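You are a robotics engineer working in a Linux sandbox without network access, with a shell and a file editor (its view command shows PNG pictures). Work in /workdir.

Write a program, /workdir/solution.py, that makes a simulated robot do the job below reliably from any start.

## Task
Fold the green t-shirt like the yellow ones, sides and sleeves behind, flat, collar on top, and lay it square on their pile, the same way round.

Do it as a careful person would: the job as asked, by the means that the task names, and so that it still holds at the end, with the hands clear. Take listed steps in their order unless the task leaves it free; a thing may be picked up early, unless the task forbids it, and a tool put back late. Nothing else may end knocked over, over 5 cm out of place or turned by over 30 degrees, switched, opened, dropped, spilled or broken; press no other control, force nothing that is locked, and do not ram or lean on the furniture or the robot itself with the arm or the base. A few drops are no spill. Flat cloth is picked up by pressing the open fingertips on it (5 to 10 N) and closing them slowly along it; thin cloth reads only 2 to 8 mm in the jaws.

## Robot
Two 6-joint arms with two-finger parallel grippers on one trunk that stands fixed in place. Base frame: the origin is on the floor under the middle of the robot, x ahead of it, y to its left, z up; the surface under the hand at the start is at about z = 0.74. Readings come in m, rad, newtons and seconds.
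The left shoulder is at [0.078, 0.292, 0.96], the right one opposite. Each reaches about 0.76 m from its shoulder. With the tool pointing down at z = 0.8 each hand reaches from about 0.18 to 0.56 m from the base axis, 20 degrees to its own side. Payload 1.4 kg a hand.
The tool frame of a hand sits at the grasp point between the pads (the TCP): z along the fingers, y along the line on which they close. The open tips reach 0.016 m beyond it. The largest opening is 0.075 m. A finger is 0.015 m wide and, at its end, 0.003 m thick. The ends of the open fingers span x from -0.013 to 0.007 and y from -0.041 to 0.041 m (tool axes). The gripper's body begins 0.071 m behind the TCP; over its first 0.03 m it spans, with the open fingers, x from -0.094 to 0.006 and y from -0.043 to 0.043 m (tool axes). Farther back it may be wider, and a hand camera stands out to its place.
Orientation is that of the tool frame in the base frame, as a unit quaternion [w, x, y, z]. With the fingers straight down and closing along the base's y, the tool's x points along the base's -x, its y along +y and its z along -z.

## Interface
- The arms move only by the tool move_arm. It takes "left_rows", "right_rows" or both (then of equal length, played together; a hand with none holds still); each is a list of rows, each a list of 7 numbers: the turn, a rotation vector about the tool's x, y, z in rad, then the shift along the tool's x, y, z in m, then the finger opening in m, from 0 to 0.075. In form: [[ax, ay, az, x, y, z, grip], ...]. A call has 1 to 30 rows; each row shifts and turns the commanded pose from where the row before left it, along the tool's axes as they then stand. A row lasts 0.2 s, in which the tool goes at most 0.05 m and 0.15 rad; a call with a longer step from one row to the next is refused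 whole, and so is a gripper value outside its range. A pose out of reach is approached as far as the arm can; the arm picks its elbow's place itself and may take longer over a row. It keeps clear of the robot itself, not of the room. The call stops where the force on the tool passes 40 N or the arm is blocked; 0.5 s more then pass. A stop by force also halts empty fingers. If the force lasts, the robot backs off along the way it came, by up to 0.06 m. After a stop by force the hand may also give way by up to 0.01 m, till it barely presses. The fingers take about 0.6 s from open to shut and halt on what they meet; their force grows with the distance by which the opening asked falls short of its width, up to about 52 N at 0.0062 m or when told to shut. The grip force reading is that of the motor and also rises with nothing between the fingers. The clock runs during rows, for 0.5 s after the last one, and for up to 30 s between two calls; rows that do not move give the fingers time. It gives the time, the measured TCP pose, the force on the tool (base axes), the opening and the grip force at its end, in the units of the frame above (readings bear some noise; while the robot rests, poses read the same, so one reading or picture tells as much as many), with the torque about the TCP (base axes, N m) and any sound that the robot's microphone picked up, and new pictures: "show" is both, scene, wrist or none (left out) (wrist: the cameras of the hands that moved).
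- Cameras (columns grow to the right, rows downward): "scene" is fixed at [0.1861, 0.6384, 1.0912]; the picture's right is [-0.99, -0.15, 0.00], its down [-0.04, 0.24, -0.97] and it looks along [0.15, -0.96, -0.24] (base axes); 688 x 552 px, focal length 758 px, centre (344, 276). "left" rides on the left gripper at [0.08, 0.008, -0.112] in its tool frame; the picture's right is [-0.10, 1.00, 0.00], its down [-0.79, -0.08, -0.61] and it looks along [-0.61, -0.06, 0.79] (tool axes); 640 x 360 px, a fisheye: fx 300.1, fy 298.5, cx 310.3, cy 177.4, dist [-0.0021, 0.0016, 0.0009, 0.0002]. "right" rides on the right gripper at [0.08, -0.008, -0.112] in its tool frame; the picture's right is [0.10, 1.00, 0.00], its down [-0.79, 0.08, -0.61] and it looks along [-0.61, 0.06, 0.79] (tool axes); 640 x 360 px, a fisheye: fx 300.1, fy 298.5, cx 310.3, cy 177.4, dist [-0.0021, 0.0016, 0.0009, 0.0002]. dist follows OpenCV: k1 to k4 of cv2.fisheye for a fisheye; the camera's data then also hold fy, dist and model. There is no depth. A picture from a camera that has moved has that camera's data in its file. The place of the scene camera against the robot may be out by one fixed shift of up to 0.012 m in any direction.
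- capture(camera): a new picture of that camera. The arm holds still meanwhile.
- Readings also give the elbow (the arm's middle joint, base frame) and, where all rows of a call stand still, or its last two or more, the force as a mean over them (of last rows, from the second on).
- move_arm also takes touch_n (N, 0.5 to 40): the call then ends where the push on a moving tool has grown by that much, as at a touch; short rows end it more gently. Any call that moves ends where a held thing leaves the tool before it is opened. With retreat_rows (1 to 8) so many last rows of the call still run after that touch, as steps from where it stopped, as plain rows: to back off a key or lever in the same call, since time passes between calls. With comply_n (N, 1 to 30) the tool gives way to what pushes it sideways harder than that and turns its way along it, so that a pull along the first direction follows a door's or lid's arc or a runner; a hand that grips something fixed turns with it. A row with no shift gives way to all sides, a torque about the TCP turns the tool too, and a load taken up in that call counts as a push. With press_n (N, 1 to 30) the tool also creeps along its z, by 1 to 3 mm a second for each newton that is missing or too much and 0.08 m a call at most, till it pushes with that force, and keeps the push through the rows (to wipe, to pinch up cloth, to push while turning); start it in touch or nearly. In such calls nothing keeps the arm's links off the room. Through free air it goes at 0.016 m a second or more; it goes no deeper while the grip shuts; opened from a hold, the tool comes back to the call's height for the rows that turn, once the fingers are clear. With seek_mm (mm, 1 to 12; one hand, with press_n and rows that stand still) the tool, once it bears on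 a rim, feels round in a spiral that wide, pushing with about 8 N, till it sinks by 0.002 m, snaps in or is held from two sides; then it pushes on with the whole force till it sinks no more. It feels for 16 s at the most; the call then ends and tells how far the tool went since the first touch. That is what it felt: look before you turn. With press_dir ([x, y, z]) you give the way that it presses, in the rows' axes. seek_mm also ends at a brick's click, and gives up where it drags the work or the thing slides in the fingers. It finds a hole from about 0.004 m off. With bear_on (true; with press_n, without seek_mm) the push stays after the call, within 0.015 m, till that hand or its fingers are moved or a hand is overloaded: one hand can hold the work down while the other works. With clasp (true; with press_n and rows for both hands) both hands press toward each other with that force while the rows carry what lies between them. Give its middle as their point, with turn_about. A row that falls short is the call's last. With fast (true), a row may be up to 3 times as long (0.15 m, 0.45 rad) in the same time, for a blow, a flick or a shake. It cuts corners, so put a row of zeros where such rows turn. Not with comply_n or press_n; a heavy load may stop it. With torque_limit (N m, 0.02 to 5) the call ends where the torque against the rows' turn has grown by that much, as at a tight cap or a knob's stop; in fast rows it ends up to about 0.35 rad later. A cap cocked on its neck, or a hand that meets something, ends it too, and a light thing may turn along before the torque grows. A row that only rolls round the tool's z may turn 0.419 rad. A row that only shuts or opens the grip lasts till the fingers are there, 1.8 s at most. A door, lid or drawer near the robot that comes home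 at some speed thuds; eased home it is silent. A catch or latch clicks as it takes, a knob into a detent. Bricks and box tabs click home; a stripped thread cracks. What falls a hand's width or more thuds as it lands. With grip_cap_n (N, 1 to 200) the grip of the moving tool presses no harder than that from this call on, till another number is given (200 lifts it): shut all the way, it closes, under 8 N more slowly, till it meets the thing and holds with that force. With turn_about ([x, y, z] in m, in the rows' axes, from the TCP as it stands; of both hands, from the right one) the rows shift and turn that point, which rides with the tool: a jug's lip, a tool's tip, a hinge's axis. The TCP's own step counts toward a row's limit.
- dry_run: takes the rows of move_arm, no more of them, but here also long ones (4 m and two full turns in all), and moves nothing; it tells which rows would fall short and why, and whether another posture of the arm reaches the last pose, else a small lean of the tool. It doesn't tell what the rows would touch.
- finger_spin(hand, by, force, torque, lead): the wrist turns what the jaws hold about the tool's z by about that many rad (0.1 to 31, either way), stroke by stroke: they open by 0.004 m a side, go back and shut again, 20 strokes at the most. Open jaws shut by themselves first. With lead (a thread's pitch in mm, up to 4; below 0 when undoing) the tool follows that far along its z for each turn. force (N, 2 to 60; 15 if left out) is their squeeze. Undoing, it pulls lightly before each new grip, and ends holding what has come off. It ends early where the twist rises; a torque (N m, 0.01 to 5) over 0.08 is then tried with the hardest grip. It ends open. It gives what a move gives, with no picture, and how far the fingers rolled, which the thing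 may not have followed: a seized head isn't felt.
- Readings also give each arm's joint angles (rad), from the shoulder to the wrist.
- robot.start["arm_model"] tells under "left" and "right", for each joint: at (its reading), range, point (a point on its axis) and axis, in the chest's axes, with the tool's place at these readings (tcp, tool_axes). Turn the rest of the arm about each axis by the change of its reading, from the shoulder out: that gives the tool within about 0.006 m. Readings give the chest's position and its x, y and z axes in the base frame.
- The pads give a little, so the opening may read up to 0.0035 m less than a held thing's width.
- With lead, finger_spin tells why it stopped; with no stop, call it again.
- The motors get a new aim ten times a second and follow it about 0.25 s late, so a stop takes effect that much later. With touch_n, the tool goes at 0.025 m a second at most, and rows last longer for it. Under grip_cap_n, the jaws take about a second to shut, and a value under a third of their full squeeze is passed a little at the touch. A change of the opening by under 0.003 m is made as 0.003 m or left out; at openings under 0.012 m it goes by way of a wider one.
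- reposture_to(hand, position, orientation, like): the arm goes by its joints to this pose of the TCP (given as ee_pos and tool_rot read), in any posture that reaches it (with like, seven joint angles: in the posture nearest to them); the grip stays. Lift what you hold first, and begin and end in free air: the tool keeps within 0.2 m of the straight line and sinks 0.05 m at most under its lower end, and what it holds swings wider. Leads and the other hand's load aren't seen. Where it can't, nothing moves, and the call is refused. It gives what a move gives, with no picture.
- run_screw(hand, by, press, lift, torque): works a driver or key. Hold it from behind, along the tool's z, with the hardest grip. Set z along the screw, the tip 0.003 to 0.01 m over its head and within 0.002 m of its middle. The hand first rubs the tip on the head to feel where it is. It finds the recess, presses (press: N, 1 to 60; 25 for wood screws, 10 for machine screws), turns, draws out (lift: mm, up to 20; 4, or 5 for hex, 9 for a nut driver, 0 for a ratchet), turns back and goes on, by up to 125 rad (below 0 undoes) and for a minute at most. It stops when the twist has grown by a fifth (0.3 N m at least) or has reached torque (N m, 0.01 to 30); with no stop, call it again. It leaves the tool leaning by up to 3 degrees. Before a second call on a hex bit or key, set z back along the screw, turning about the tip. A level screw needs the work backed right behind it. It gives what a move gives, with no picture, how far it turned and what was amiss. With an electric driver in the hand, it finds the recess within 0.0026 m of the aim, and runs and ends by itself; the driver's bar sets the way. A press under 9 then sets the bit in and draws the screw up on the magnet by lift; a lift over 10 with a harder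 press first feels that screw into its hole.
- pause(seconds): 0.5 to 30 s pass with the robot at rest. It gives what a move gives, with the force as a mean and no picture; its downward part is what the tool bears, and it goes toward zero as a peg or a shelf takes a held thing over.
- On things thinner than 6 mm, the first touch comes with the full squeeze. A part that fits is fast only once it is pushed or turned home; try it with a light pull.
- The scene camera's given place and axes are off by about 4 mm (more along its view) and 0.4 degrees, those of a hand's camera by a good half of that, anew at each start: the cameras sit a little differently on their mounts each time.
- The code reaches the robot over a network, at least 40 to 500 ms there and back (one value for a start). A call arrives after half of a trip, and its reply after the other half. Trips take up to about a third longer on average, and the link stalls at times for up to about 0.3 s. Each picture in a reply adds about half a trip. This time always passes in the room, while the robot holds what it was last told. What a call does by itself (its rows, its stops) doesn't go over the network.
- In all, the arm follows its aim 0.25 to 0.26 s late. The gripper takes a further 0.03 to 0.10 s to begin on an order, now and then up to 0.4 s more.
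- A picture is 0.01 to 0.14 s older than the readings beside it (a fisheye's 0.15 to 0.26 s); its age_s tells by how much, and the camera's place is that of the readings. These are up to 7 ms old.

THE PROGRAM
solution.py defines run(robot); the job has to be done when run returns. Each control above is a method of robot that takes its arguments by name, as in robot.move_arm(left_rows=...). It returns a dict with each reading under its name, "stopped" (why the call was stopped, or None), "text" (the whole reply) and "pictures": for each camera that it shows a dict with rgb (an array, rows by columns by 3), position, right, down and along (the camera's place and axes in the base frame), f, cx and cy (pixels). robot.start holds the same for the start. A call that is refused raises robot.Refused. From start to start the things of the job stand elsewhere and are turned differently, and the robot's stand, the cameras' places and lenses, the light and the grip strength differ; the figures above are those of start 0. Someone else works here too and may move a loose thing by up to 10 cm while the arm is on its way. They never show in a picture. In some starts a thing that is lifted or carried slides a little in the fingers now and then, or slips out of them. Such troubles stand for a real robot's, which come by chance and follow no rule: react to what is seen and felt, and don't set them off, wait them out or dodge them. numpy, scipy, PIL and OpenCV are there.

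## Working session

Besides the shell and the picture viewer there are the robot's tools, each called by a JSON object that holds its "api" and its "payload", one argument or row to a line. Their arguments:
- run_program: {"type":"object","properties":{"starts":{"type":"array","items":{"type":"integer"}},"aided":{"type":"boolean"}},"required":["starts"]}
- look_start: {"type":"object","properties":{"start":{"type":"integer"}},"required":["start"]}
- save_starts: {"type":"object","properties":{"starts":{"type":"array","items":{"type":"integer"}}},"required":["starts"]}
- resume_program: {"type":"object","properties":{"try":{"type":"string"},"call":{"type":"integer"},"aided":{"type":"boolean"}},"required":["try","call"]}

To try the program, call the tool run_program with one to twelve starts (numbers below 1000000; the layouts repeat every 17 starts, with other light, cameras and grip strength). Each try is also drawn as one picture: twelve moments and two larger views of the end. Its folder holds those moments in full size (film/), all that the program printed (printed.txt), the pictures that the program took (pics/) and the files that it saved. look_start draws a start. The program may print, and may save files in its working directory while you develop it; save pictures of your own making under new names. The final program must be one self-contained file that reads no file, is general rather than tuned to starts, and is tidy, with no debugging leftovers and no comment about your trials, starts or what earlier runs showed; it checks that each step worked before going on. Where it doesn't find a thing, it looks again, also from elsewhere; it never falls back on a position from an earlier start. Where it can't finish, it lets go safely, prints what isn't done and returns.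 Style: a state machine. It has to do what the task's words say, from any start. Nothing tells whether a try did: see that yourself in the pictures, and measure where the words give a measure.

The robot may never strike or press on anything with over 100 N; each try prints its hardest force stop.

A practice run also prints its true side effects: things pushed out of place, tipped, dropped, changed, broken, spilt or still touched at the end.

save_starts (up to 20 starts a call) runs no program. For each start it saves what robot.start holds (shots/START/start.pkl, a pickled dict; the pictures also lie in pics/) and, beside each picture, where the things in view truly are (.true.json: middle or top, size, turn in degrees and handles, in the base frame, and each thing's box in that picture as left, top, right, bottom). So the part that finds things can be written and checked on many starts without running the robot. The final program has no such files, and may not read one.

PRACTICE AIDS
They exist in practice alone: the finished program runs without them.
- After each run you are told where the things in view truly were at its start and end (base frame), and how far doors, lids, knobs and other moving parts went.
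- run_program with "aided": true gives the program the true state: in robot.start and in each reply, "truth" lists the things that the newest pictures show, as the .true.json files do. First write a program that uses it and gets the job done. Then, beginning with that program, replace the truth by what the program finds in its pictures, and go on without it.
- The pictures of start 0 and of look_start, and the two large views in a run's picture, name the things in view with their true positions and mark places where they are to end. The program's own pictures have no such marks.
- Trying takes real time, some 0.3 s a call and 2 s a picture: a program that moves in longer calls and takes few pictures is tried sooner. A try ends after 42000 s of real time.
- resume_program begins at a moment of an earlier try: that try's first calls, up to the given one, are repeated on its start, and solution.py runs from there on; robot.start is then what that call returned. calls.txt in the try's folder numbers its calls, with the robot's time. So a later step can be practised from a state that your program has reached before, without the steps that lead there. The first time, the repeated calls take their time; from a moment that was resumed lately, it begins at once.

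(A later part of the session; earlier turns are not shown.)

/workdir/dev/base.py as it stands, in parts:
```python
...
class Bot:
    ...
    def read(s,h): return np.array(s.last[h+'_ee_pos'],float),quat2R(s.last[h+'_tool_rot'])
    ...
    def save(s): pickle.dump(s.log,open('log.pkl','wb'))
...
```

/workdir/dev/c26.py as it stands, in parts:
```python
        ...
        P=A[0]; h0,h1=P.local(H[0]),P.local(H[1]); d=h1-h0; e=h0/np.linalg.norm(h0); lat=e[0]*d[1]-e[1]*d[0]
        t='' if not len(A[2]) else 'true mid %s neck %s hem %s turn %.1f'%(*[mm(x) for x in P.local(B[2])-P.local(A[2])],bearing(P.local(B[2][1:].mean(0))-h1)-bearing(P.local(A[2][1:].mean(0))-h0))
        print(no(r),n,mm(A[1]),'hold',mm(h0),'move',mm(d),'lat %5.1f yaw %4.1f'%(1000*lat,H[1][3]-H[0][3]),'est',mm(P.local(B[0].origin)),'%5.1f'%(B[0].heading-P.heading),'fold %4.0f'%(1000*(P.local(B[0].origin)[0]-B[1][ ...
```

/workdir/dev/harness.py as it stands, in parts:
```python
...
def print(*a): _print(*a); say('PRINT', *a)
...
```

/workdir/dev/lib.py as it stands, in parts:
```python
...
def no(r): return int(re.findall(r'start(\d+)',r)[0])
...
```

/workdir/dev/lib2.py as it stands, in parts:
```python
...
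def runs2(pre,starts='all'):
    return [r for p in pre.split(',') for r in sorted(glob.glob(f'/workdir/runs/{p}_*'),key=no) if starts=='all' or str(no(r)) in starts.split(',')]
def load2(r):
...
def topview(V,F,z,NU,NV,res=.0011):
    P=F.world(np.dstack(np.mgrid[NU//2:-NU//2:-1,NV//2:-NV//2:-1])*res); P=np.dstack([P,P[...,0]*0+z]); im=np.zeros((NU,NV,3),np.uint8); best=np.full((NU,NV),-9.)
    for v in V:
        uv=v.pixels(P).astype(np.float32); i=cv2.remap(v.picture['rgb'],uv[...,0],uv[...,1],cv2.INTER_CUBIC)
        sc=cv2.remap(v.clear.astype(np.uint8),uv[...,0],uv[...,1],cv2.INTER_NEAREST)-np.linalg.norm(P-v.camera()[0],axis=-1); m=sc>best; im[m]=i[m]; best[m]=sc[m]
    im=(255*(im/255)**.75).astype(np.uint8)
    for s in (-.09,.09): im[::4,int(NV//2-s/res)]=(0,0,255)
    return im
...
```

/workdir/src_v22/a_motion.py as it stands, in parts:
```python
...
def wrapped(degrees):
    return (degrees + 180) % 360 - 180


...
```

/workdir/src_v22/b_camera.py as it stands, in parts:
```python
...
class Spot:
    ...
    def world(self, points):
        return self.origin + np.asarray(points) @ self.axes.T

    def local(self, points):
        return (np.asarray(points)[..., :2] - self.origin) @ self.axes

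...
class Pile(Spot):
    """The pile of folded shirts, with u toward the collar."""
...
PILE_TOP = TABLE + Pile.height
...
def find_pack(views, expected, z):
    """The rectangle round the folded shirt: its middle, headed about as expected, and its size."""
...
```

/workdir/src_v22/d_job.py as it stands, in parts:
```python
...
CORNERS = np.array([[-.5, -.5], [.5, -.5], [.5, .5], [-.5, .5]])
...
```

View /workdir/dev/v.png

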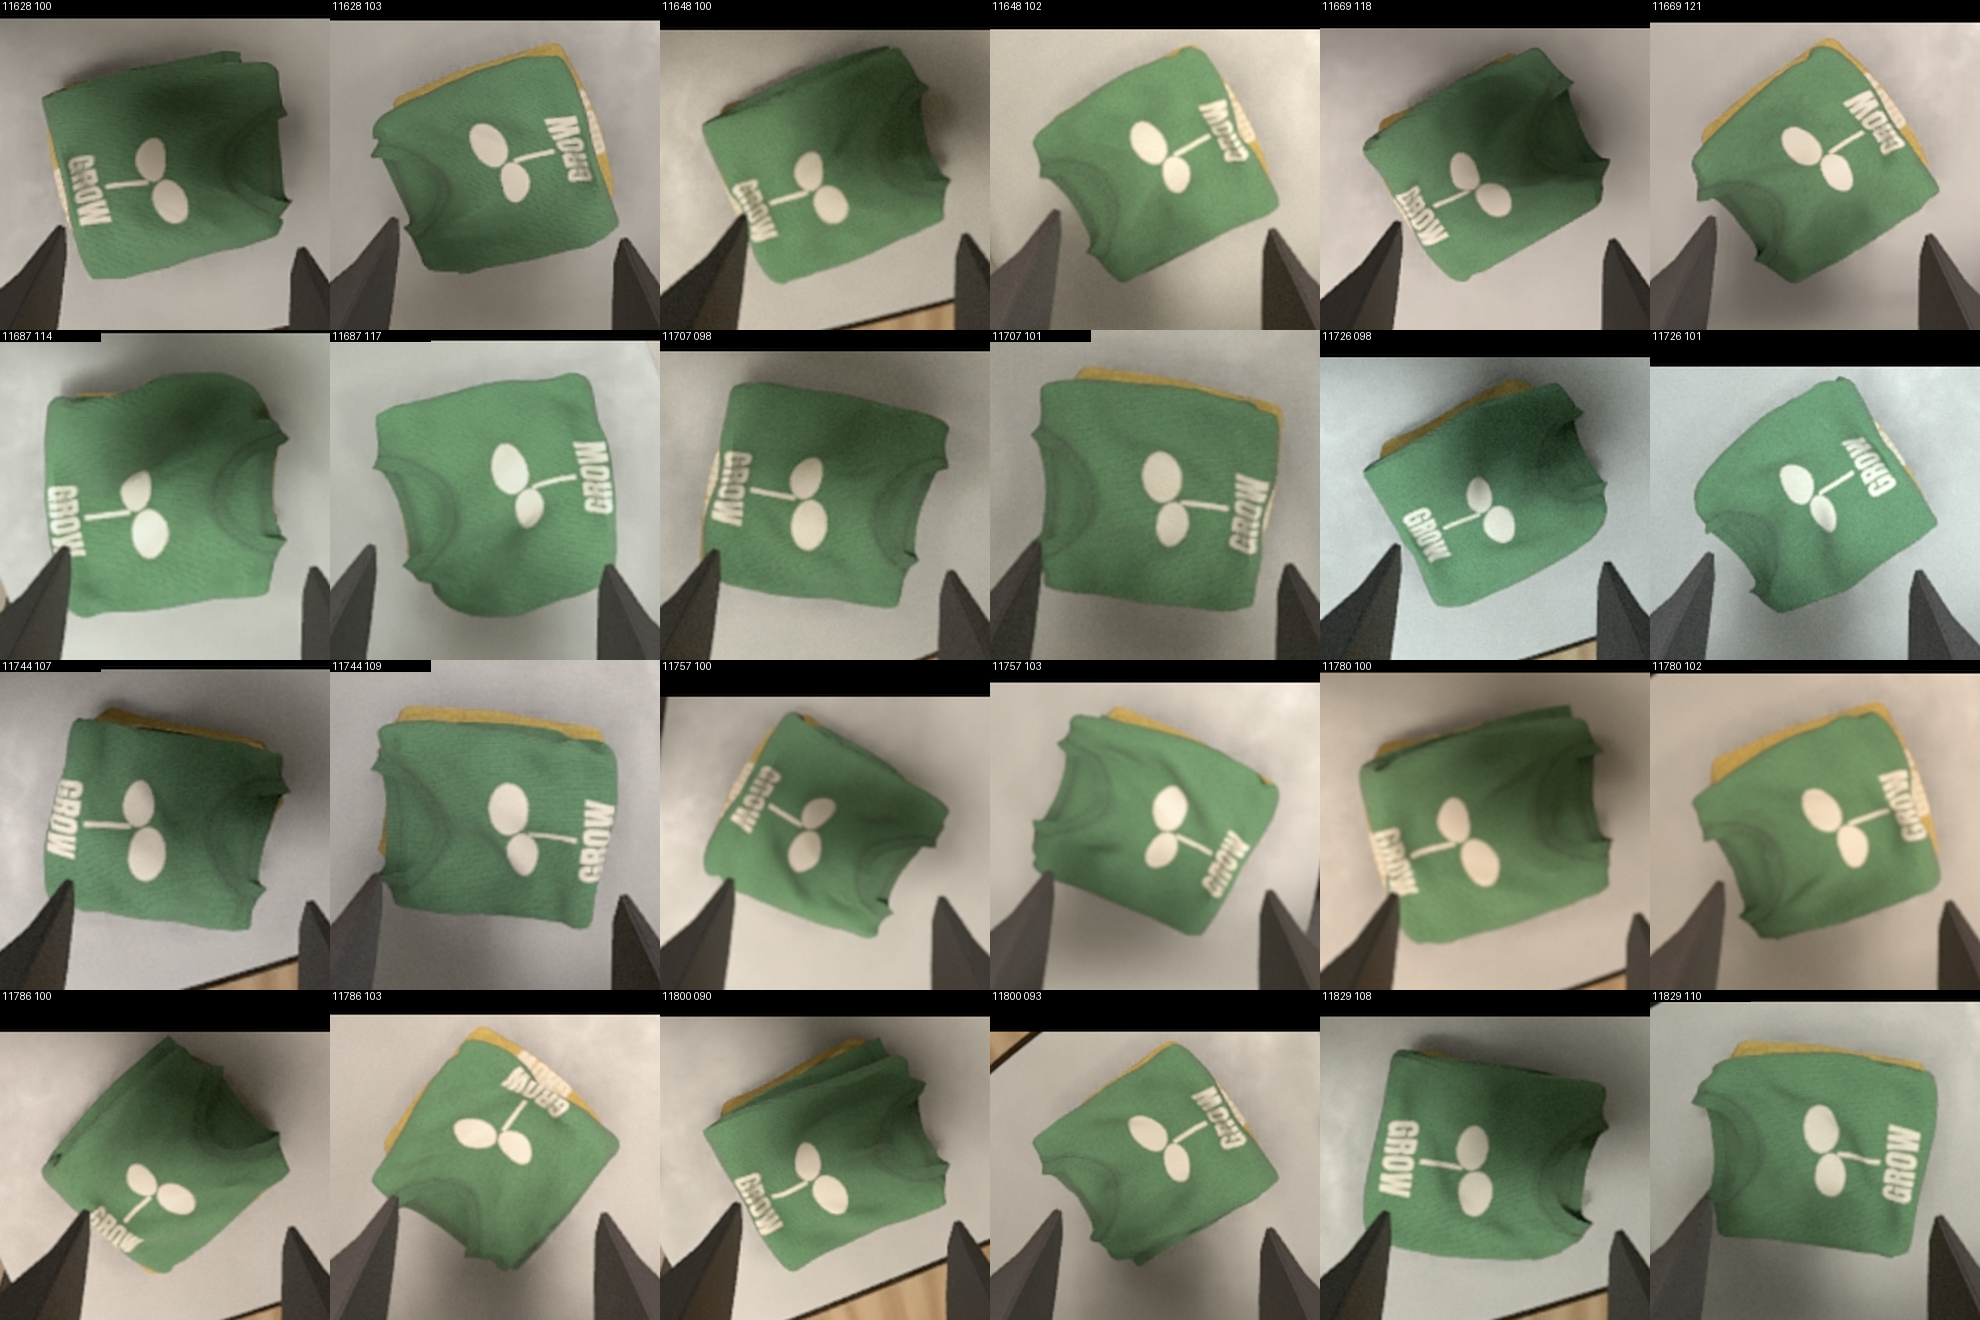

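View /workdir/runs/039_start11687/film.png

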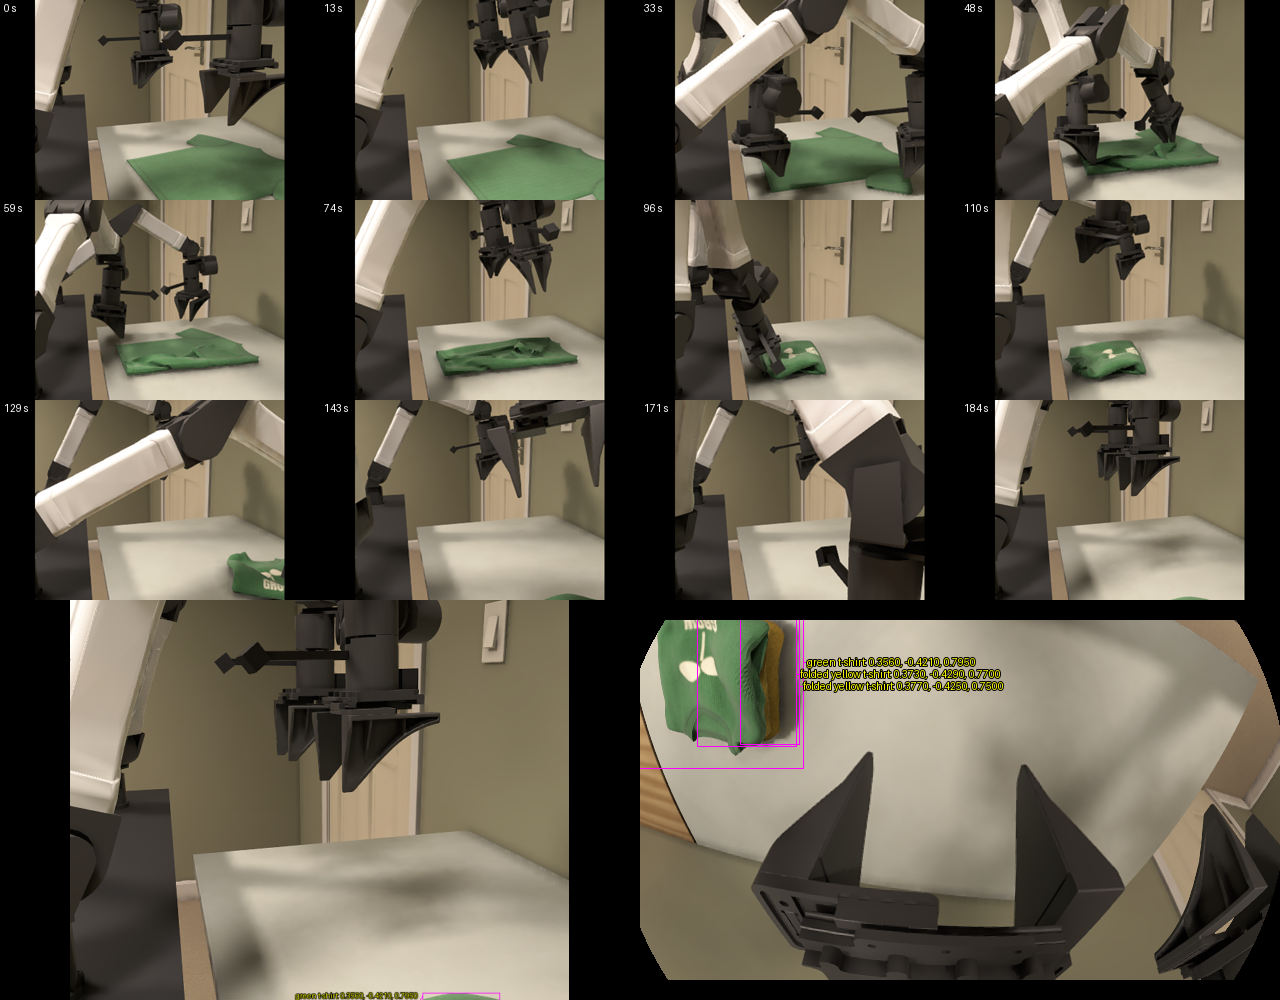

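```bash
cd /workdir/dev && cat c45.py | head -60; cat lib2.py; ls ../runs/039_start11687 ../runs/039_start11687/film
```

```text
from lib2 import *
# widths at each stage; with IMG=1 also top views
ims=[]
for r in runs2(sys.argv[1],sys.argv[2]):
    D=load2(r); V,S=strip_of(D)
    P=np.vstack([p[SIDE[v.hand]*p[:,1]>0] for v in V for p in [S.local(rim_points([v],TABLE+.01))]])
    prof=[[np.percentile(k*P[(abs(P[:,0]-u)<.02)&(k*P[:,1]>.04)&(abs(P[:,1])<.2),1],80)*1000 if ((abs(P[:,0]-u)<.02)&(k*P[:,1]>.04)&(abs(P[:,1])<.2)).any() else 0 for u in (.03,.1,.17,.23,.29,.34)] for k in (1,-1)]
    row=[topview(V,S.moved(.2,0),TABLE+.01,400,260)]; txt=''
    for j,pair in enumerate(D['rounds'][2:]):
        W=D['V'](pair[0],.075)+D['V'](pair[1],.075); z=TABLE+.01+.041*(j>0); K,size=find_pack(W,D['pile'] if j else S.moved(.08,0,180),z); txt+=f' {size[1]*1000:.0f}x{size[0]*1000:.0f}'
        if j<2 or j==len(D['rounds'])-3: row.append(topview(W,K,z,400,260))
    print(no(r),'L%2d'%(no(r)%17),'left',np.round(prof[0]).astype(int),'right',np.round(prof[1]).astype(int),'sum',np.sum(prof,0).round().astype(int),txt,flush=True)
    cv2.putText(row[0],str(no(r)),(2,12),0,.45,(255,0,255),1); ims.append(np.hstack((row+[row[0]*0])[:4]))
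if os.environ.get('IMG'):
    ims+=[ims[0]*0]*(len(ims)%2); Image.fromarray(np.vstack([np.hstack(ims[i:i+2]) for i in range(0,len(ims),2)])).save('v.png')
# views from the pics/ of a run of the final build
from lib import *
import json
from PIL import Image
def runs2(pre,starts='all'):
    return [r for p in pre.split(',') for r in sorted(glob.glob(f'/workdir/runs/{p}_*'),key=no) if starts=='all' or str(no(r)) in starts.split(',')]
def load2(r):
    class R: start=pickle.load(open(f'/workdir/shots/{no(r)%17}/start.pkl','rb'))
    b=Body(R); M={h:View(b,h,R.start['pictures'][h]).mount for h in HANDS}; G=[]
    for f in sorted(glob.glob(r+'/pics/*.json')):
        n,h=os.path.basename(f)[:-5].split('_')[:2]
        if h not in HANDS: continue
        p=json.load(open(f)); p['file']=f[:-4]+'png'; p['n']=int(n)
        if G and h=='right' and list(G[-1])==['left'] and G[-1]['left']['n']==int(n): G[-1][h]=p
        else: G.append({h:p})
    def V(g,opening):
        out=[]
        for h,p in g.items():
            p=dict(p,rgb=np.array(Image.open(p['file']).convert('RGB')),position=np.array(p['position']))
            ax=Rotation.from_matrix(np.array([p['right'],p['down'],p['along']]).T).as_matrix(); fr=ax@M[h][1].T; q=Rotation.from_matrix(fr).as_quat()
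            b.reply={h+'_ee_pos':p['position']-fr@M[h][0],h+'_tool_rot':[q[3],*q[:3]],h+'_gripper_width':opening}; out.append(View(b,h,p))
        return out
    high=lambda g:all(p['position'][2]>1.0 for p in g.values())
    over=[g for g in G[2:] if len(g)==2 and high(g)]; rounds=[g for g in G if len(g)==1 and high(g)]
    if not os.path.exists(r+'/cal2.pkl'):
        S=find_shirt(V(G[0],.075)+V(G[1],.075)+V(over[0],.02)); Q=find_pile(V(rounds[2],.075)+V(rounds[3],.075))
        pickle.dump(({h:b.arms[h].error for h in HANDS},[*S.origin,S.heading],[*Q.origin,Q.heading]),open(r+'/cal2.pkl','wb'))
    E,S,Q=pickle.load(open(r+'/cal2.pkl','rb'))
    for h in HANDS: b.arms[h].error=E[h]
    return dict(G=G,V=V,over=over,rounds=[rounds[i:i+2] for i in range(0,len(rounds)-1,2)],shirt=Spot(*S),pile=Pile(*Q),b=b)
def topview(V,F,z,NU,NV,res=.0011):
    P=F.world(np.dstack(np.mgrid[NU//2:-NU//2:-1,NV//2:-NV//2:-1])*res); P=np.dstack([P,P[...,0]*0+z]); im=np.zeros((NU,NV,3),np.uint8); best=np.full((NU,NV),-9.)
    for v in V:
        uv=v.pixels(P).astype(np.float32); i=cv2.remap(v.picture['rgb'],uv[...,0],uv[...,1],cv2.INTER_CUBIC)
        sc=cv2.remap(v.clear.astype(np.uint8),uv[...,0],uv[...,1],cv2.INTER_NEAREST)-np.linalg.norm(P-v.camera()[0],axis=-1); m=sc>best; im[m]=i[m]; best[m]=sc[m]
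    im=(255*(im/255)**.75).astype(np.uint8)
    for s in (-.09,.09): im[::4,int(NV//2-s/res)]=(0,0,255)
    return im
def strip_of(D):
    n=D['rounds'][1][0]['right']['n']; g=[g for g in D['over'] if g['right']['n']<n][-1]; V=D['V'](g,.02); out=np.clip(SHIRT,[-1,-.085],[1,.085])
    rough,_=search(V,'green',CLOTH,out,np.arange(-30,31,3)); return V,fit_part(rim_points(V,CLOTH),rough,out,[.2,0],.3)
../runs/039_start11687:
calls.txt
film
film.png
pics
printed.txt
solution.py

../runs/039_start11687/film:
00_0s.png
01_13s.png
02_33s.png
03_48s.png
04_59s.png
05_74s.png
06_96s.png
07_110s.png
08_129s.png
09_143s.png
10_171s.png
11_184s.png
```

```bash
cd /workdir/dev && cat c46.py; cat > c52.py <<'EOF'
from lib2 import *
# final top views against the TRUE place of the top yellow shirt at the end (typed in from the run's reply)
T=eval(open(sys.argv[2]).read()); ims=[]
for r in runs2(sys.argv[1]):
    D=load2(r); x,y,t=T[no(r)]; Q=Pile(x,y,t+90); pair=D['rounds'][-1]
    W=D['V'](pair[0],.075)+D['V'](pair[1],.075); z=PILE_TOP+.01; K,size=find_pack(W,Q,z)
    c=Q.local(K.world(CORNERS*size)); off=c-CORNERS*[.199,.18]
    print(no(r),'size %.0f x %.0f'%(size[1]*1000,size[0]*1000),'mid',np.round(Q.local(K.origin)*1000),'turn %.1f'%wrapped(K.heading-Q.heading),'max corner off %.0f'%(abs(off).max()*1000),'| seen pile - true',np.round(Q.local(D['pile'].origin)*1000),'%.1f'%wrapped(D['pile'].heading-Q.heading),flush=True)
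    res=.0008; N=380; im=topview(W,Q,z,N,N,res).copy()
    for e,col in ((0,(255,0,0)),(.025,(255,0,255))):
        a,b=int((.09+e)/res),int((.0995+e)/res); cv2.rectangle(im,(N//2-a,N//2-b),(N//2+a,N//2+b),col,1)
    cv2.putText(im,str(no(r)),(2,12),0,.45,(255,0,255),1); ims.append(im)
ims+=[ims[0]*0]*(-len(ims)%4); Image.fromarray(np.vstack([np.hstack(ims[i:i+4]) for i in range(0,len(ims),4)])).save('v.png')
EOF
cat > t039.txt <<'EOF'
{11628:(.371,-.377,-84),11648:(.494,-.439,-79),11669:(.379,-.352,-63),11687:(.373,-.429,-98),11707:(.362,-.458,-125),11726:(.437,-.449,-77),11744:(.488,-.454,-114),11757:(.418,-.289,-110),11780:(.476,-.484,-94),11786:(.409,-.459,-65),11800:(.356,-.458,-82),11829:(.488,-.454,-114)}
EOF
OMP_NUM_THREADS=1 python c52.py 039 t039.txt
```

```text
from lib2 import *
for r in runs2(sys.argv[1],sys.argv[2]):
    D=load2(r); Q0=Q=D['pile']; txt=''
    for pair in D['rounds'][3:]:
        W=D['V'](pair[0],.075)+D['V'](pair[1],.075); K,size=find_pack(W,Q,PILE_TOP+.01); Q=follow_pile(W,Q)
        P=Q0.local(np.vstack([v.ground(v.rims['under green'],PILE_RIM) for v in W])); P=P[(abs(P[:,1])<.05)&(P[:,0]<0)&(P[:,0]>-.16)]
        txt+=' > %3.0f %3.0f %3.0f (%3.0fx%3.0f) pile %s y%s'%(*Q.local(K.origin)*1000,wrapped(K.heading-Q.heading),*size*1000,(Q0.local(Q.origin)*1000).round().astype(int),int(np.median(P[:,0])*1000) if len(P) else '-')
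    print('L%2d'%(no(r)%17),no(r),txt,flush=True)Traceback (most recent call last):
  File "/workdir/dev/c52.py", line 7, in <module>
    c=Q.local(K.world(CORNERS*size)); off=c-CORNERS*[.199,.18]
                      ^^^^^^^
NameError: name 'CORNERS' is not defined
```

View /workdir/dev/v.png

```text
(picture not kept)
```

```bash
cd /workdir/dev && sed -i 's/^T=eval/CORNERS=np.array([[-.5,-.5],[.5,-.5],[.5,.5],[-.5,.5]]); T=eval/' c52.py && OMP_NUM_THREADS=1 python c52.py 039 t039.txt
```

```text
11628 size 174 x 191 mid [3. 7.] turn -2.0 max corner off 13 | seen pile - true [-2. -1.] -1.3
11648 size 173 x 190 mid [2. 3.] turn -0.3 max corner off 7 | seen pile - true [3. 3.] -0.9
11669 size 167 x 190 mid [ 1. 10.] turn 0.9 max corner off 18 | seen pile - true [-2.  2.] -1.0
11687 size 196 x 188 mid [-6.  6.] turn -1.3 max corner off 16 | seen pile - true [3. 2.] -0.3
11707 size 181 x 189 mid [ 2. 10.] turn 3.1 max corner off 15 | seen pile - true [4. 0.] -1.0
11726 size 179 x 198 mid [7. 2.] turn -1.0 max corner off 9 | seen pile - true [4. 5.] 0.7
11744 size 159 x 190 mid [-9.  3.] turn 0.9 max corner off 15 | seen pile - true [ 4. -1.] -0.2
11757 size 172 x 195 mid [2. 3.] turn 0.6 max corner off 8 | seen pile - true [ 1. -0.] -1.1
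11780 size 164 x 191 mid [1. 9.] turn 1.7 max corner off 19 | seen pile - true [ 2. -0.] -0.9
11786 size 176 x 190 mid [10. 12.] turn 5.1 max corner off 23 | seen pile - true [12.  6.] 1.7
11800 size 170 x 189 mid [-6. -4.] turn -4.1 max corner off 17 | seen pile - true [-2.  1.] -1.8
11829 size 175 x 205 mid [3. 5.] turn 2.4 max corner off 12 | seen pile - true [ 7. -1.] -0.1
```

View /workdir/dev/v.png

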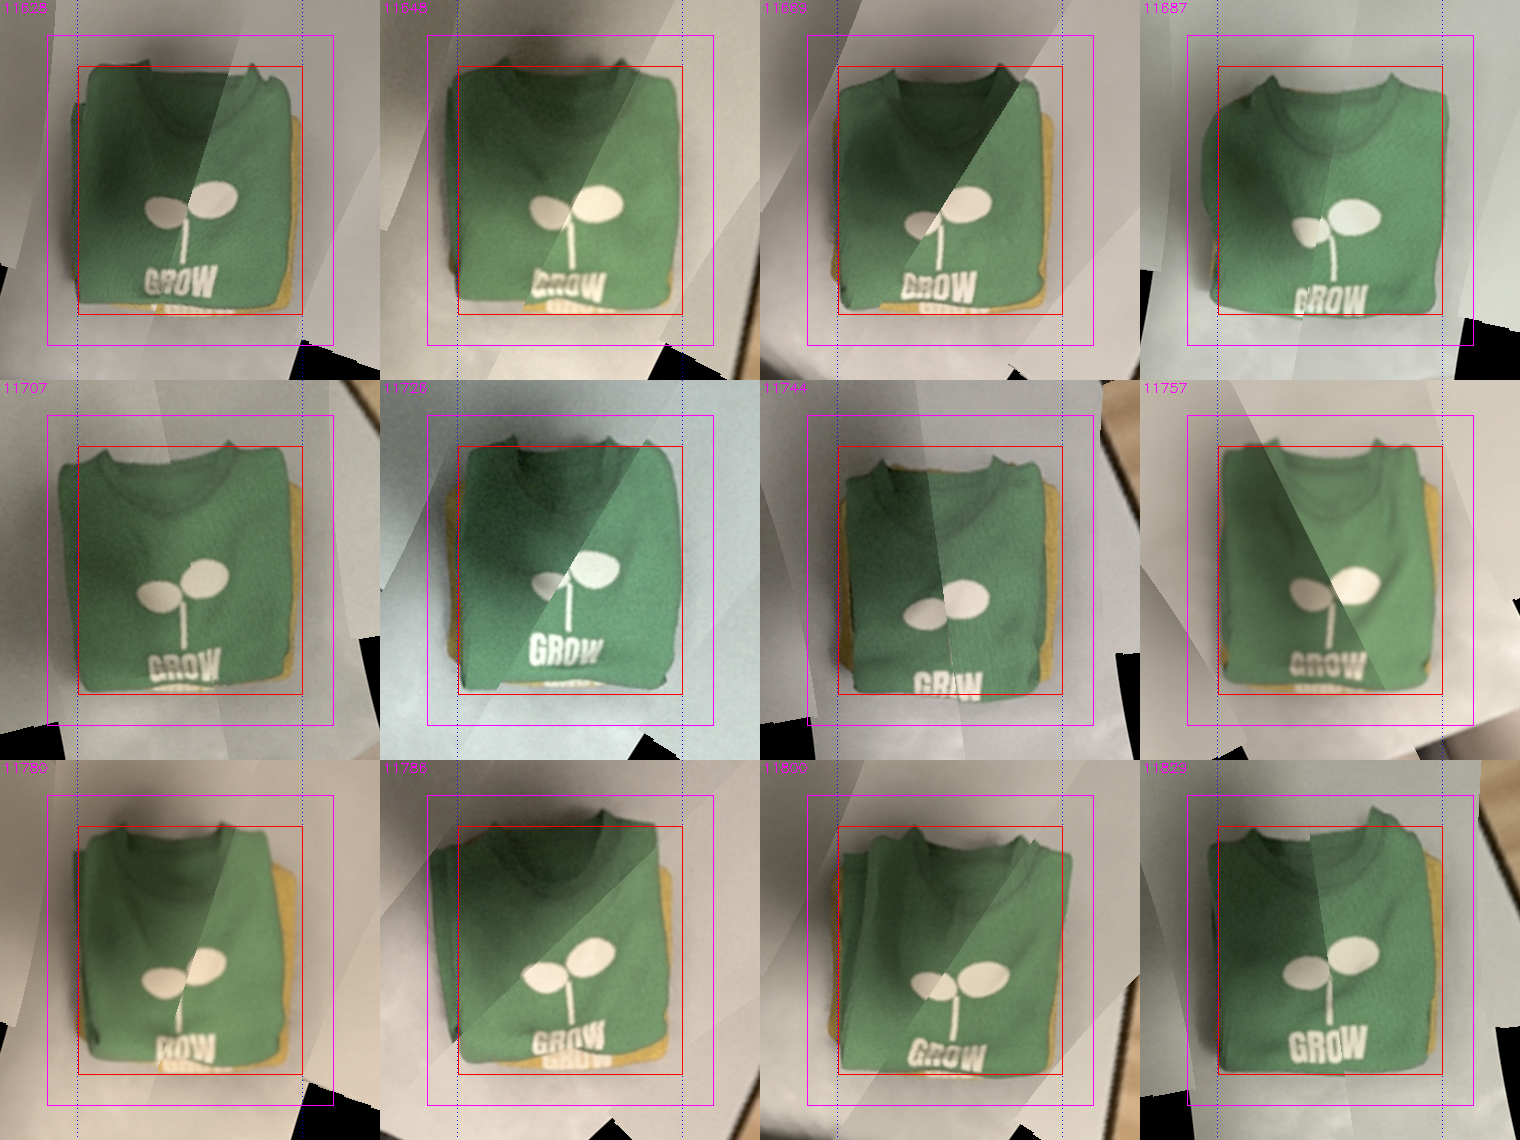

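```bash
cd /workdir; cmp solution.py runs/039_start11628/solution.py && echo same; python -c "
L=[1,4,6,9,12,15,1,4,6,9,12,15]
print([17*(696+i)+l for i,l in enumerate(L)])"
```

```text
same
[11833, 11853, 11872, 11892, 11912, 11932, 11935, 11955, 11974, 11994, 12014, 12034]
```

{"api": "run_program", "payload": {
  "starts": [11833,11853,11872,11892,11912,11932,11935,11955,11974,11994,12014,12034]
}}

```text
start 11833: the program ran to its end; ended at 183 s after 94 calls; force stops 0; side effects: none; picture: runs/040_start11833/film.png
truly, at the start (base frame, m): green t-shirt middle [0.43, 0.004, 0.742], its own corners (two of the hem, then the upper outer ends) [[0.265, -0.19, 0.742], [0.196, 0.103, 0.742], [0.475, 0.251, 0.743], [0.581, -0.197, 0.743]], the middle of its top edge [0.605, 0.046, 0.742], 100% lying open; folded yellow t-shirt middle [0.322, -0.475, 0.77], turned -83.0 degrees; folded yellow t-shirt middle [0.327, -0.466, 0.75], turned -85.0 degrees
truly, at the end (base frame, m): green t-shirt middle [0.316, -0.468, 0.794], its own corners (two of the hem, then the upper outer ends) [[0.399, -0.445, 0.79], [0.397, -0.469, 0.792], [0.331, -0.431, 0.79], [0.317, -0.485, 0.794]], the middle of its top edge [0.408, -0.463, 0.79], 25% lying open; folded yellow t-shirt middle [0.322, -0.475, 0.77], turned -83.0 degrees; folded yellow t-shirt middle [0.327, -0.466, 0.75], turned -85.0 degrees
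Done: the folded shirt lies square on the pile. It measures 17.5 by 18.8 cm; its edges are up to 0.9 cm off the pile's.

start 11853: the program ran to its end; ended at 196 s after 99 calls; force stops 0; side effects: none; picture: runs/040_start11853/film.png
truly, at the start (base frame, m): green t-shirt middle [0.407, 0.011, 0.742], its own corners (two of the hem, then the upper outer ends) [[0.191, -0.124, 0.742], [0.214, 0.176, 0.742], [0.525, 0.233, 0.743], [0.49, -0.227, 0.743]], the middle of its top edge [0.586, -0.003, 0.742], 100% lying open; folded yellow t-shirt middle [0.327, -0.398, 0.77], turned -76.0 degrees; folded yellow t-shirt middle [0.331, -0.388, 0.75], turned -79.0 degrees
truly, at the end (base frame, m): green t-shirt middle [0.312, -0.397, 0.793], its own corners (two of the hem, then the upper outer ends) [[0.381, -0.357, 0.79], [0.389, -0.392, 0.798], [0.338, -0.374, 0.792], [0.325, -0.414, 0.796]], the middle of its top edge [0.406, -0.385, 0.786], 27% lying open; folded yellow t-shirt middle [0.327, -0.398, 0.77], turned -76.0 degrees; folded yellow t-shirt middle [0.331, -0.388, 0.75], turned -79.0 degrees
Done: the folded shirt lies square on the pile. It measures 17.6 by 18.8 cm; its edges are up to 1.4 cm off the pile's.

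start 11872: the program ran to its end; ended at 156 s after 83 calls; force stops 0; side effects: none; picture: runs/040_start11872/film.png
truly, at the start (base frame, m): green t-shirt middle [0.435, -0.015, 0.742], its own corners (two of the hem, then the upper outer ends) [[0.214, -0.141, 0.742], [0.248, 0.159, 0.742], [0.562, 0.203, 0.743], [0.509, -0.255, 0.743]], the middle of its top edge [0.614, -0.035, 0.742], 100% lying open; folded yellow t-shirt middle [0.31, -0.442, 0.77], turned -99.0 degrees; folded yellow t-shirt middle [0.314, -0.438, 0.75], turned -102.0 degrees
truly, at the end (base frame, m): green t-shirt middle [0.3, -0.436, 0.794], its own corners (two of the hem, then the upper outer ends) [[0.38, -0.44, 0.79], [0.375, -0.468, 0.79], [0.317, -0.434, 0.785], [0.298, -0.421, 0.788]], the middle of its top edge [0.396, -0.448, 0.784], 28% lying open; folded yellow t-shirt middle [0.31, -0.442, 0.77], turned -99.0 degrees; folded yellow t-shirt middle [0.314, -0.438, 0.75], turned -102.0 degrees
Done: the folded shirt lies square on the pile. It measures 19.0 by 19.0 cm; its edges are up to 0.9 cm off the pile's.

start 11892: the program ran to its end; ended at 184 s after 90 calls; force stops 0; side effects: none; picture: runs/040_start11892/film.png
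truly, at the start (base frame, m): green t-shirt middle [0.528, 0.131, 0.742], its own corners (two of the hem, then the upper outer ends) [[0.356, -0.057, 0.742], [0.297, 0.238, 0.742], [0.582, 0.377, 0.743], [0.672, -0.075, 0.743]], the middle of its top edge [0.704, 0.166, 0.742], 100% lying open; folded yellow t-shirt middle [0.39, -0.284, 0.77], turned -70.0 degrees; folded yellow t-shirt middle [0.392, -0.273, 0.75], turned -72.0 degrees
truly, at the end (base frame, m): green t-shirt middle [0.374, -0.282, 0.793], its own corners (two of the hem, then the upper outer ends) [[0.447, -0.238, 0.79], [0.47, -0.279, 0.794], [0.367, -0.225, 0.792], [0.41, -0.311, 0.794]], the middle of its top edge [0.464, -0.253, 0.788], 26% lying open; folded yellow t-shirt middle [0.39, -0.284, 0.77], turned -70.0 degrees; folded yellow t-shirt middle [0.392, -0.273, 0.75], turned -72.0 degrees
Done: the folded shirt lies square on the pile. It measures 16.4 by 18.7 cm; its edges are up to 1.4 cm off the pile's.

start 11912: the program ran to its end; ended at 151 s after 82 calls; force stops 0; side effects: none; picture: runs/040_start11912/film.png
truly, at the start (base frame, m): green t-shirt middle [0.449, -0.06, 0.742], its own corners (two of the hem, then the upper outer ends) [[0.257, -0.227, 0.742], [0.232, 0.073, 0.742], [0.53, 0.178, 0.743], [0.569, -0.281, 0.743]], the middle of its top edge [0.628, -0.045, 0.742], 100% lying open; folded yellow t-shirt middle [0.306, -0.401, 0.77], turned -78.0 degrees; folded yellow t-shirt middle [0.31, -0.392, 0.75], turned -80.0 degrees
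truly, at the end (base frame, m): green t-shirt middle [0.3, -0.395, 0.793], its own corners (two of the hem, then the upper outer ends) [[0.377, -0.356, 0.79], [0.379, -0.396, 0.789], [0.32, -0.345, 0.789], [0.313, -0.424, 0.794]], the middle of its top edge [0.396, -0.372, 0.784], 27% lying open; folded yellow t-shirt middle [0.306, -0.401, 0.77], turned -78.0 degrees; folded yellow t-shirt middle [0.31, -0.392, 0.75], turned -80.0 degrees
Done: the folded shirt lies square on the pile. It measures 17.4 by 19.1 cm; its edges are up to 1.3 cm off the pile's.

start 11932: the program ran to its end; ended at 154 s after 82 calls; force stops 0; side effects: none; picture: runs/040_start11932/film.png
truly, at the start (base frame, m): green t-shirt middle [0.419, 0.014, 0.742], its own corners (two of the hem, then the upper outer ends) [[0.204, -0.122, 0.742], [0.225, 0.178, 0.743], [0.536, 0.236, 0.743], [0.504, -0.223, 0.743]], the middle of its top edge [0.598, 0.001, 0.742], 100% lying open; folded yellow t-shirt middle [0.39, -0.432, 0.77], turned -53.0 degrees; folded yellow t-shirt middle [0.39, -0.43, 0.75], turned -56.0 degrees
truly, at the end (base frame, m): green t-shirt middle [0.386, -0.437, 0.793], its own corners (two of the hem, then the upper outer ends) [[0.442, -0.377, 0.79], [0.456, -0.401, 0.79], [0.406, -0.394, 0.79], [0.415, -0.441, 0.793]], the middle of its top edge [0.465, -0.386, 0.786], 27% lying open; folded yellow t-shirt middle [0.39, -0.432, 0.77], turned -53.0 degrees; folded yellow t-shirt middle [0.39, -0.43, 0.75], turned -56.0 degrees
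Done: the folded shirt lies square on the pile. It measures 17.3 by 19.0 cm; its edges are up to 2.0 cm off the pile's.

start 11935: the program ran to its end; ended at 175 s after 82 calls; force stops 0; side effects: none; picture: runs/040_start11935/film.png
truly, at the start (base frame, m): green t-shirt middle [0.43, 0.004, 0.742], its own corners (two of the hem, then the upper outer ends) [[0.265, -0.19, 0.742], [0.196, 0.103, 0.742], [0.475, 0.251, 0.743], [0.581, -0.197, 0.743]], the middle of its top edge [0.605, 0.046, 0.742], 100% lying open; folded yellow t-shirt middle [0.322, -0.475, 0.77], turned -83.0 degrees; folded yellow t-shirt middle [0.327, -0.466, 0.75], turned -85.0 degrees
truly, at the end (base frame, m): green t-shirt middle [0.321, -0.471, 0.793], its own corners (two of the hem, then the upper outer ends) [[0.385, -0.456, 0.789], [0.39, -0.47, 0.791], [0.35, -0.445, 0.789], [0.336, -0.487, 0.795]], the middle of its top edge [0.422, -0.459, 0.779], 29% lying open; folded yellow t-shirt middle [0.322, -0.475, 0.77], turned -83.0 degrees; folded yellow t-shirt middle [0.327, -0.466, 0.75], turned -85.0 degrees
Done: the folded shirt lies square on the pile. It measures 18.6 by 19.8 cm; its edges are up to 1.1 cm off the pile's.

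start 11955: the program ran to its end; ended at 146 s after 82 calls; force stops 0; side effects: none; picture: runs/040_start11955/film.png
truly, at the start (base frame, m): green t-shirt middle [0.407, 0.011, 0.742], its own corners (two of the hem, then the upper outer ends) [[0.191, -0.124, 0.742], [0.214, 0.176, 0.742], [0.525, 0.233, 0.743], [0.49, -0.227, 0.743]], the middle of its top edge [0.586, -0.003, 0.742], 100% lying open; folded yellow t-shirt middle [0.327, -0.398, 0.77], turned -76.0 degrees; folded yellow t-shirt middle [0.331, -0.388, 0.75], turned -79.0 degrees
truly, at the end (base frame, m): green t-shirt middle [0.318, -0.401, 0.793], its own corners (two of the hem, then the upper outer ends) [[0.385, -0.359, 0.79], [0.396, -0.413, 0.789], [0.341, -0.372, 0.788], [0.332, -0.418, 0.802]], the middle of its top edge [0.415, -0.374, 0.782], 29% lying open; folded yellow t-shirt middle [0.327, -0.398, 0.77], turned -76.0 degrees; folded yellow t-shirt middle [0.331, -0.388, 0.75], turned -79.0 degrees
Done: the folded shirt lies square on the pile. It measures 18.7 by 19.3 cm; its edges are up to 0.6 cm off the pile's.

start 11974: the program ran to its end; ended at 179 s after 82 calls; force stops 0; side effects: none; picture: runs/040_start11974/film.png
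truly, at the start (base frame, m): green t-shirt middle [0.435, -0.015, 0.742], its own corners (two of the hem, then the upper outer ends) [[0.214, -0.141, 0.742], [0.248, 0.159, 0.742], [0.562, 0.203, 0.743], [0.509, -0.255, 0.743]], the middle of its top edge [0.614, -0.035, 0.742], 100% lying open; folded yellow t-shirt middle [0.31, -0.442, 0.77], turned -99.0 degrees; folded yellow t-shirt middle [0.314, -0.438, 0.75], turned -102.0 degrees
truly, at the end (base frame, m): green t-shirt middle [0.308, -0.436, 0.793], its own corners (two of the hem, then the upper outer ends) [[0.387, -0.429, 0.79], [0.365, -0.49, 0.793], [0.325, -0.407, 0.79], [0.324, -0.469, 0.794]], the middle of its top edge [0.406, -0.452, 0.782], 28% lying open; folded yellow t-shirt middle [0.31, -0.442, 0.77], turned -99.0 degrees; folded yellow t-shirt middle [0.314, -0.438, 0.75], turned -102.0 degrees
Done: the folded shirt lies square on the pile. It measures 18.3 by 19.4 cm; its edges are up to 1.3 cm off the pile's.

start 11994: the program ran to its end; ended at 234 s after 112 calls; force stops 0; side effects: none; picture: runs/040_start11994/film.png
truly, at the start (base frame, m): green t-shirt middle [0.528, 0.131, 0.742], its own corners (two of the hem, then the upper outer ends) [[0.356, -0.057, 0.742], [0.297, 0.239, 0.742], [0.582, 0.377, 0.743], [0.672, -0.075, 0.743]], the middle of its top edge [0.704, 0.167, 0.742], 100% lying open; folded yellow t-shirt middle [0.39, -0.283, 0.77], turned -69.0 degrees; folded yellow t-shirt middle [0.392, -0.273, 0.75], turned -72.0 degrees
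truly, at the end (base frame, m): green t-shirt middle [0.378, -0.279, 0.794], its own corners (two of the hem, then the upper outer ends) [[0.441, -0.259, 0.792], [0.454, -0.264, 0.791], [0.394, -0.227, 0.796], [0.423, -0.296, 0.795]], the middle of its top edge [0.473, -0.257, 0.782], 27% lying open; folded yellow t-shirt middle [0.39, -0.283, 0.77], turned -70.0 degrees; folded yellow t-shirt middle [0.392, -0.273, 0.75], turned -72.0 degrees
fold_half: the fingers got no hold of the cloth
Done: the folded shirt lies square on the pile. It measures 17.5 by 18.9 cm; its edges are up to 0.7 cm off the pile's.

start 12014: the program ran to its end; ended at 145 s after 83 calls; force stops 0; side effects: none; picture: runs/040_start12014/film.png
truly, at the start (base frame, m): green t-shirt middle [0.449, -0.06, 0.742], its own corners (two of the hem, then the upper outer ends) [[0.257, -0.227, 0.742], [0.232, 0.073, 0.742], [0.53, 0.178, 0.743], [0.569, -0.281, 0.743]], the middle of its top edge [0.628, -0.045, 0.742], 100% lying open; folded yellow t-shirt middle [0.306, -0.401, 0.77], turned -78.0 degrees; folded yellow t-shirt middle [0.31, -0.392, 0.75], turned -80.0 degrees
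truly, at the end (base frame, m): green t-shirt middle [0.298, -0.393, 0.794], its own corners (two of the hem, then the upper outer ends) [[0.367, -0.361, 0.79], [0.376, -0.384, 0.791], [0.293, -0.364, 0.789], [0.308, -0.418, 0.797]], the middle of its top edge [0.404, -0.381, 0.78], 28% lying open; folded yellow t-shirt middle [0.306, -0.401, 0.77], turned -78.0 degrees; folded yellow t-shirt middle [0.31, -0.392, 0.75], turned -80.0 degrees
Done: the folded shirt lies square on the pile. It measures 17.2 by 19.6 cm; its edges are up to 1.6 cm off the pile's.

start 12034: the program ran to its end; ended at 141 s after 82 calls; force stops 0; side effects: none; picture: runs/040_start12034/film.png
truly, at the start (base frame, m): green t-shirt middle [0.419, 0.014, 0.742], its own corners (two of the hem, then the upper outer ends) [[0.204, -0.122, 0.742], [0.225, 0.178, 0.743], [0.536, 0.236, 0.743], [0.504, -0.223, 0.743]], the middle of its top edge [0.598, 0.001, 0.742], 100% lying open; folded yellow t-shirt middle [0.391, -0.432, 0.77], turned -53.0 degrees; folded yellow t-shirt middle [0.39, -0.429, 0.75], turned -56.0 degrees
truly, at the end (base frame, m): green t-shirt middle [0.385, -0.425, 0.793], its own corners (two of the hem, then the upper outer ends) [[0.442, -0.354, 0.79], [0.456, -0.378, 0.789], [0.384, -0.385, 0.79], [0.398, -0.444, 0.793]], the middle of its top edge [0.462, -0.373, 0.791], 27% lying open; folded yellow t-shirt middle [0.391, -0.432, 0.77], turned -53.0 degrees; folded yellow t-shirt middle [0.39, -0.429, 0.75], turned -56.0 degrees
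Done: the folded shirt lies square on the pile. It measures 17.4 by 18.8 cm; its edges are up to 1.6 cm off the pile's.
```

```bash
cd /workdir; cd dev && cat > t040.txt <<'EOF'
{11833:(.322,-.475,-83),11853:(.327,-.398,-76),11872:(.31,-.442,-99),11892:(.39,-.284,-70),11912:(.306,-.401,-78),11932:(.39,-.432,-53),11935:(.322,-.475,-83),11955:(.327,-.398,-76),11974:(.31,-.442,-99),11994:(.39,-.283,-70),12014:(.306,-.401,-78),12034:(.391,-.432,-53)}
EOF
OMP_NUM_THREADS=1 python c52.py 040 t040.txt && O=v2 OMP_NUM_THREADS=1 python fin.py 040 all; cmp ../solution.py ../runs/040_start12034/solution.py && echo "solution.py is the version that ran"
```

```text
11833 size 173 x 190 mid [5. 7.] turn -0.8 max corner off 12 | seen pile - true [3. 1.] 0.2
11853 size 177 x 187 mid [-5.  3.] turn 0.6 max corner off 12 | seen pile - true [ 1. -0.] -2.2
11872 size 190 x 190 mid [-3.  6.] turn 1.0 max corner off 13 | seen pile - true [1. 1.] -0.7
11892 size 164 x 185 mid [-6. 11.] turn 1.4 max corner off 21 | seen pile - true [-1.  6.] 0.8
11912 size 172 x 188 mid [4. 7.] turn 1.6 max corner off 14 | seen pile - true [1. 1.] 0.2
11932 size 173 x 191 mid [ 2. -4.] turn -2.8 max corner off 12 | seen pile - true [4. 4.] -1.0
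11935 size 186 x 198 mid [9. 5.] turn 0.7 max corner off 11 | seen pile - true [2. 2.] -0.1
11955 size 184 x 192 mid [-1.  1.] turn 0.3 max corner off 5 | seen pile - true [2. 2.] 0.3
11974 size 182 x 195 mid [7. 6.] turn -0.5 max corner off 10 | seen pile - true [1. 1.] -0.5
11994 size 175 x 187 mid [-9.  8.] turn -1.7 max corner off 17 | seen pile - true [-4.  2.] -0.9
12014 size 172 x 195 mid [4. 6.] turn -2.0 max corner off 13 | seen pile - true [-0.  0.] -1.4
12034 size 175 x 188 mid [8. 8.] turn 0.8 max corner off 15 | seen pile - true [2. 4.] -1.1
solution.py is the version that ran
```

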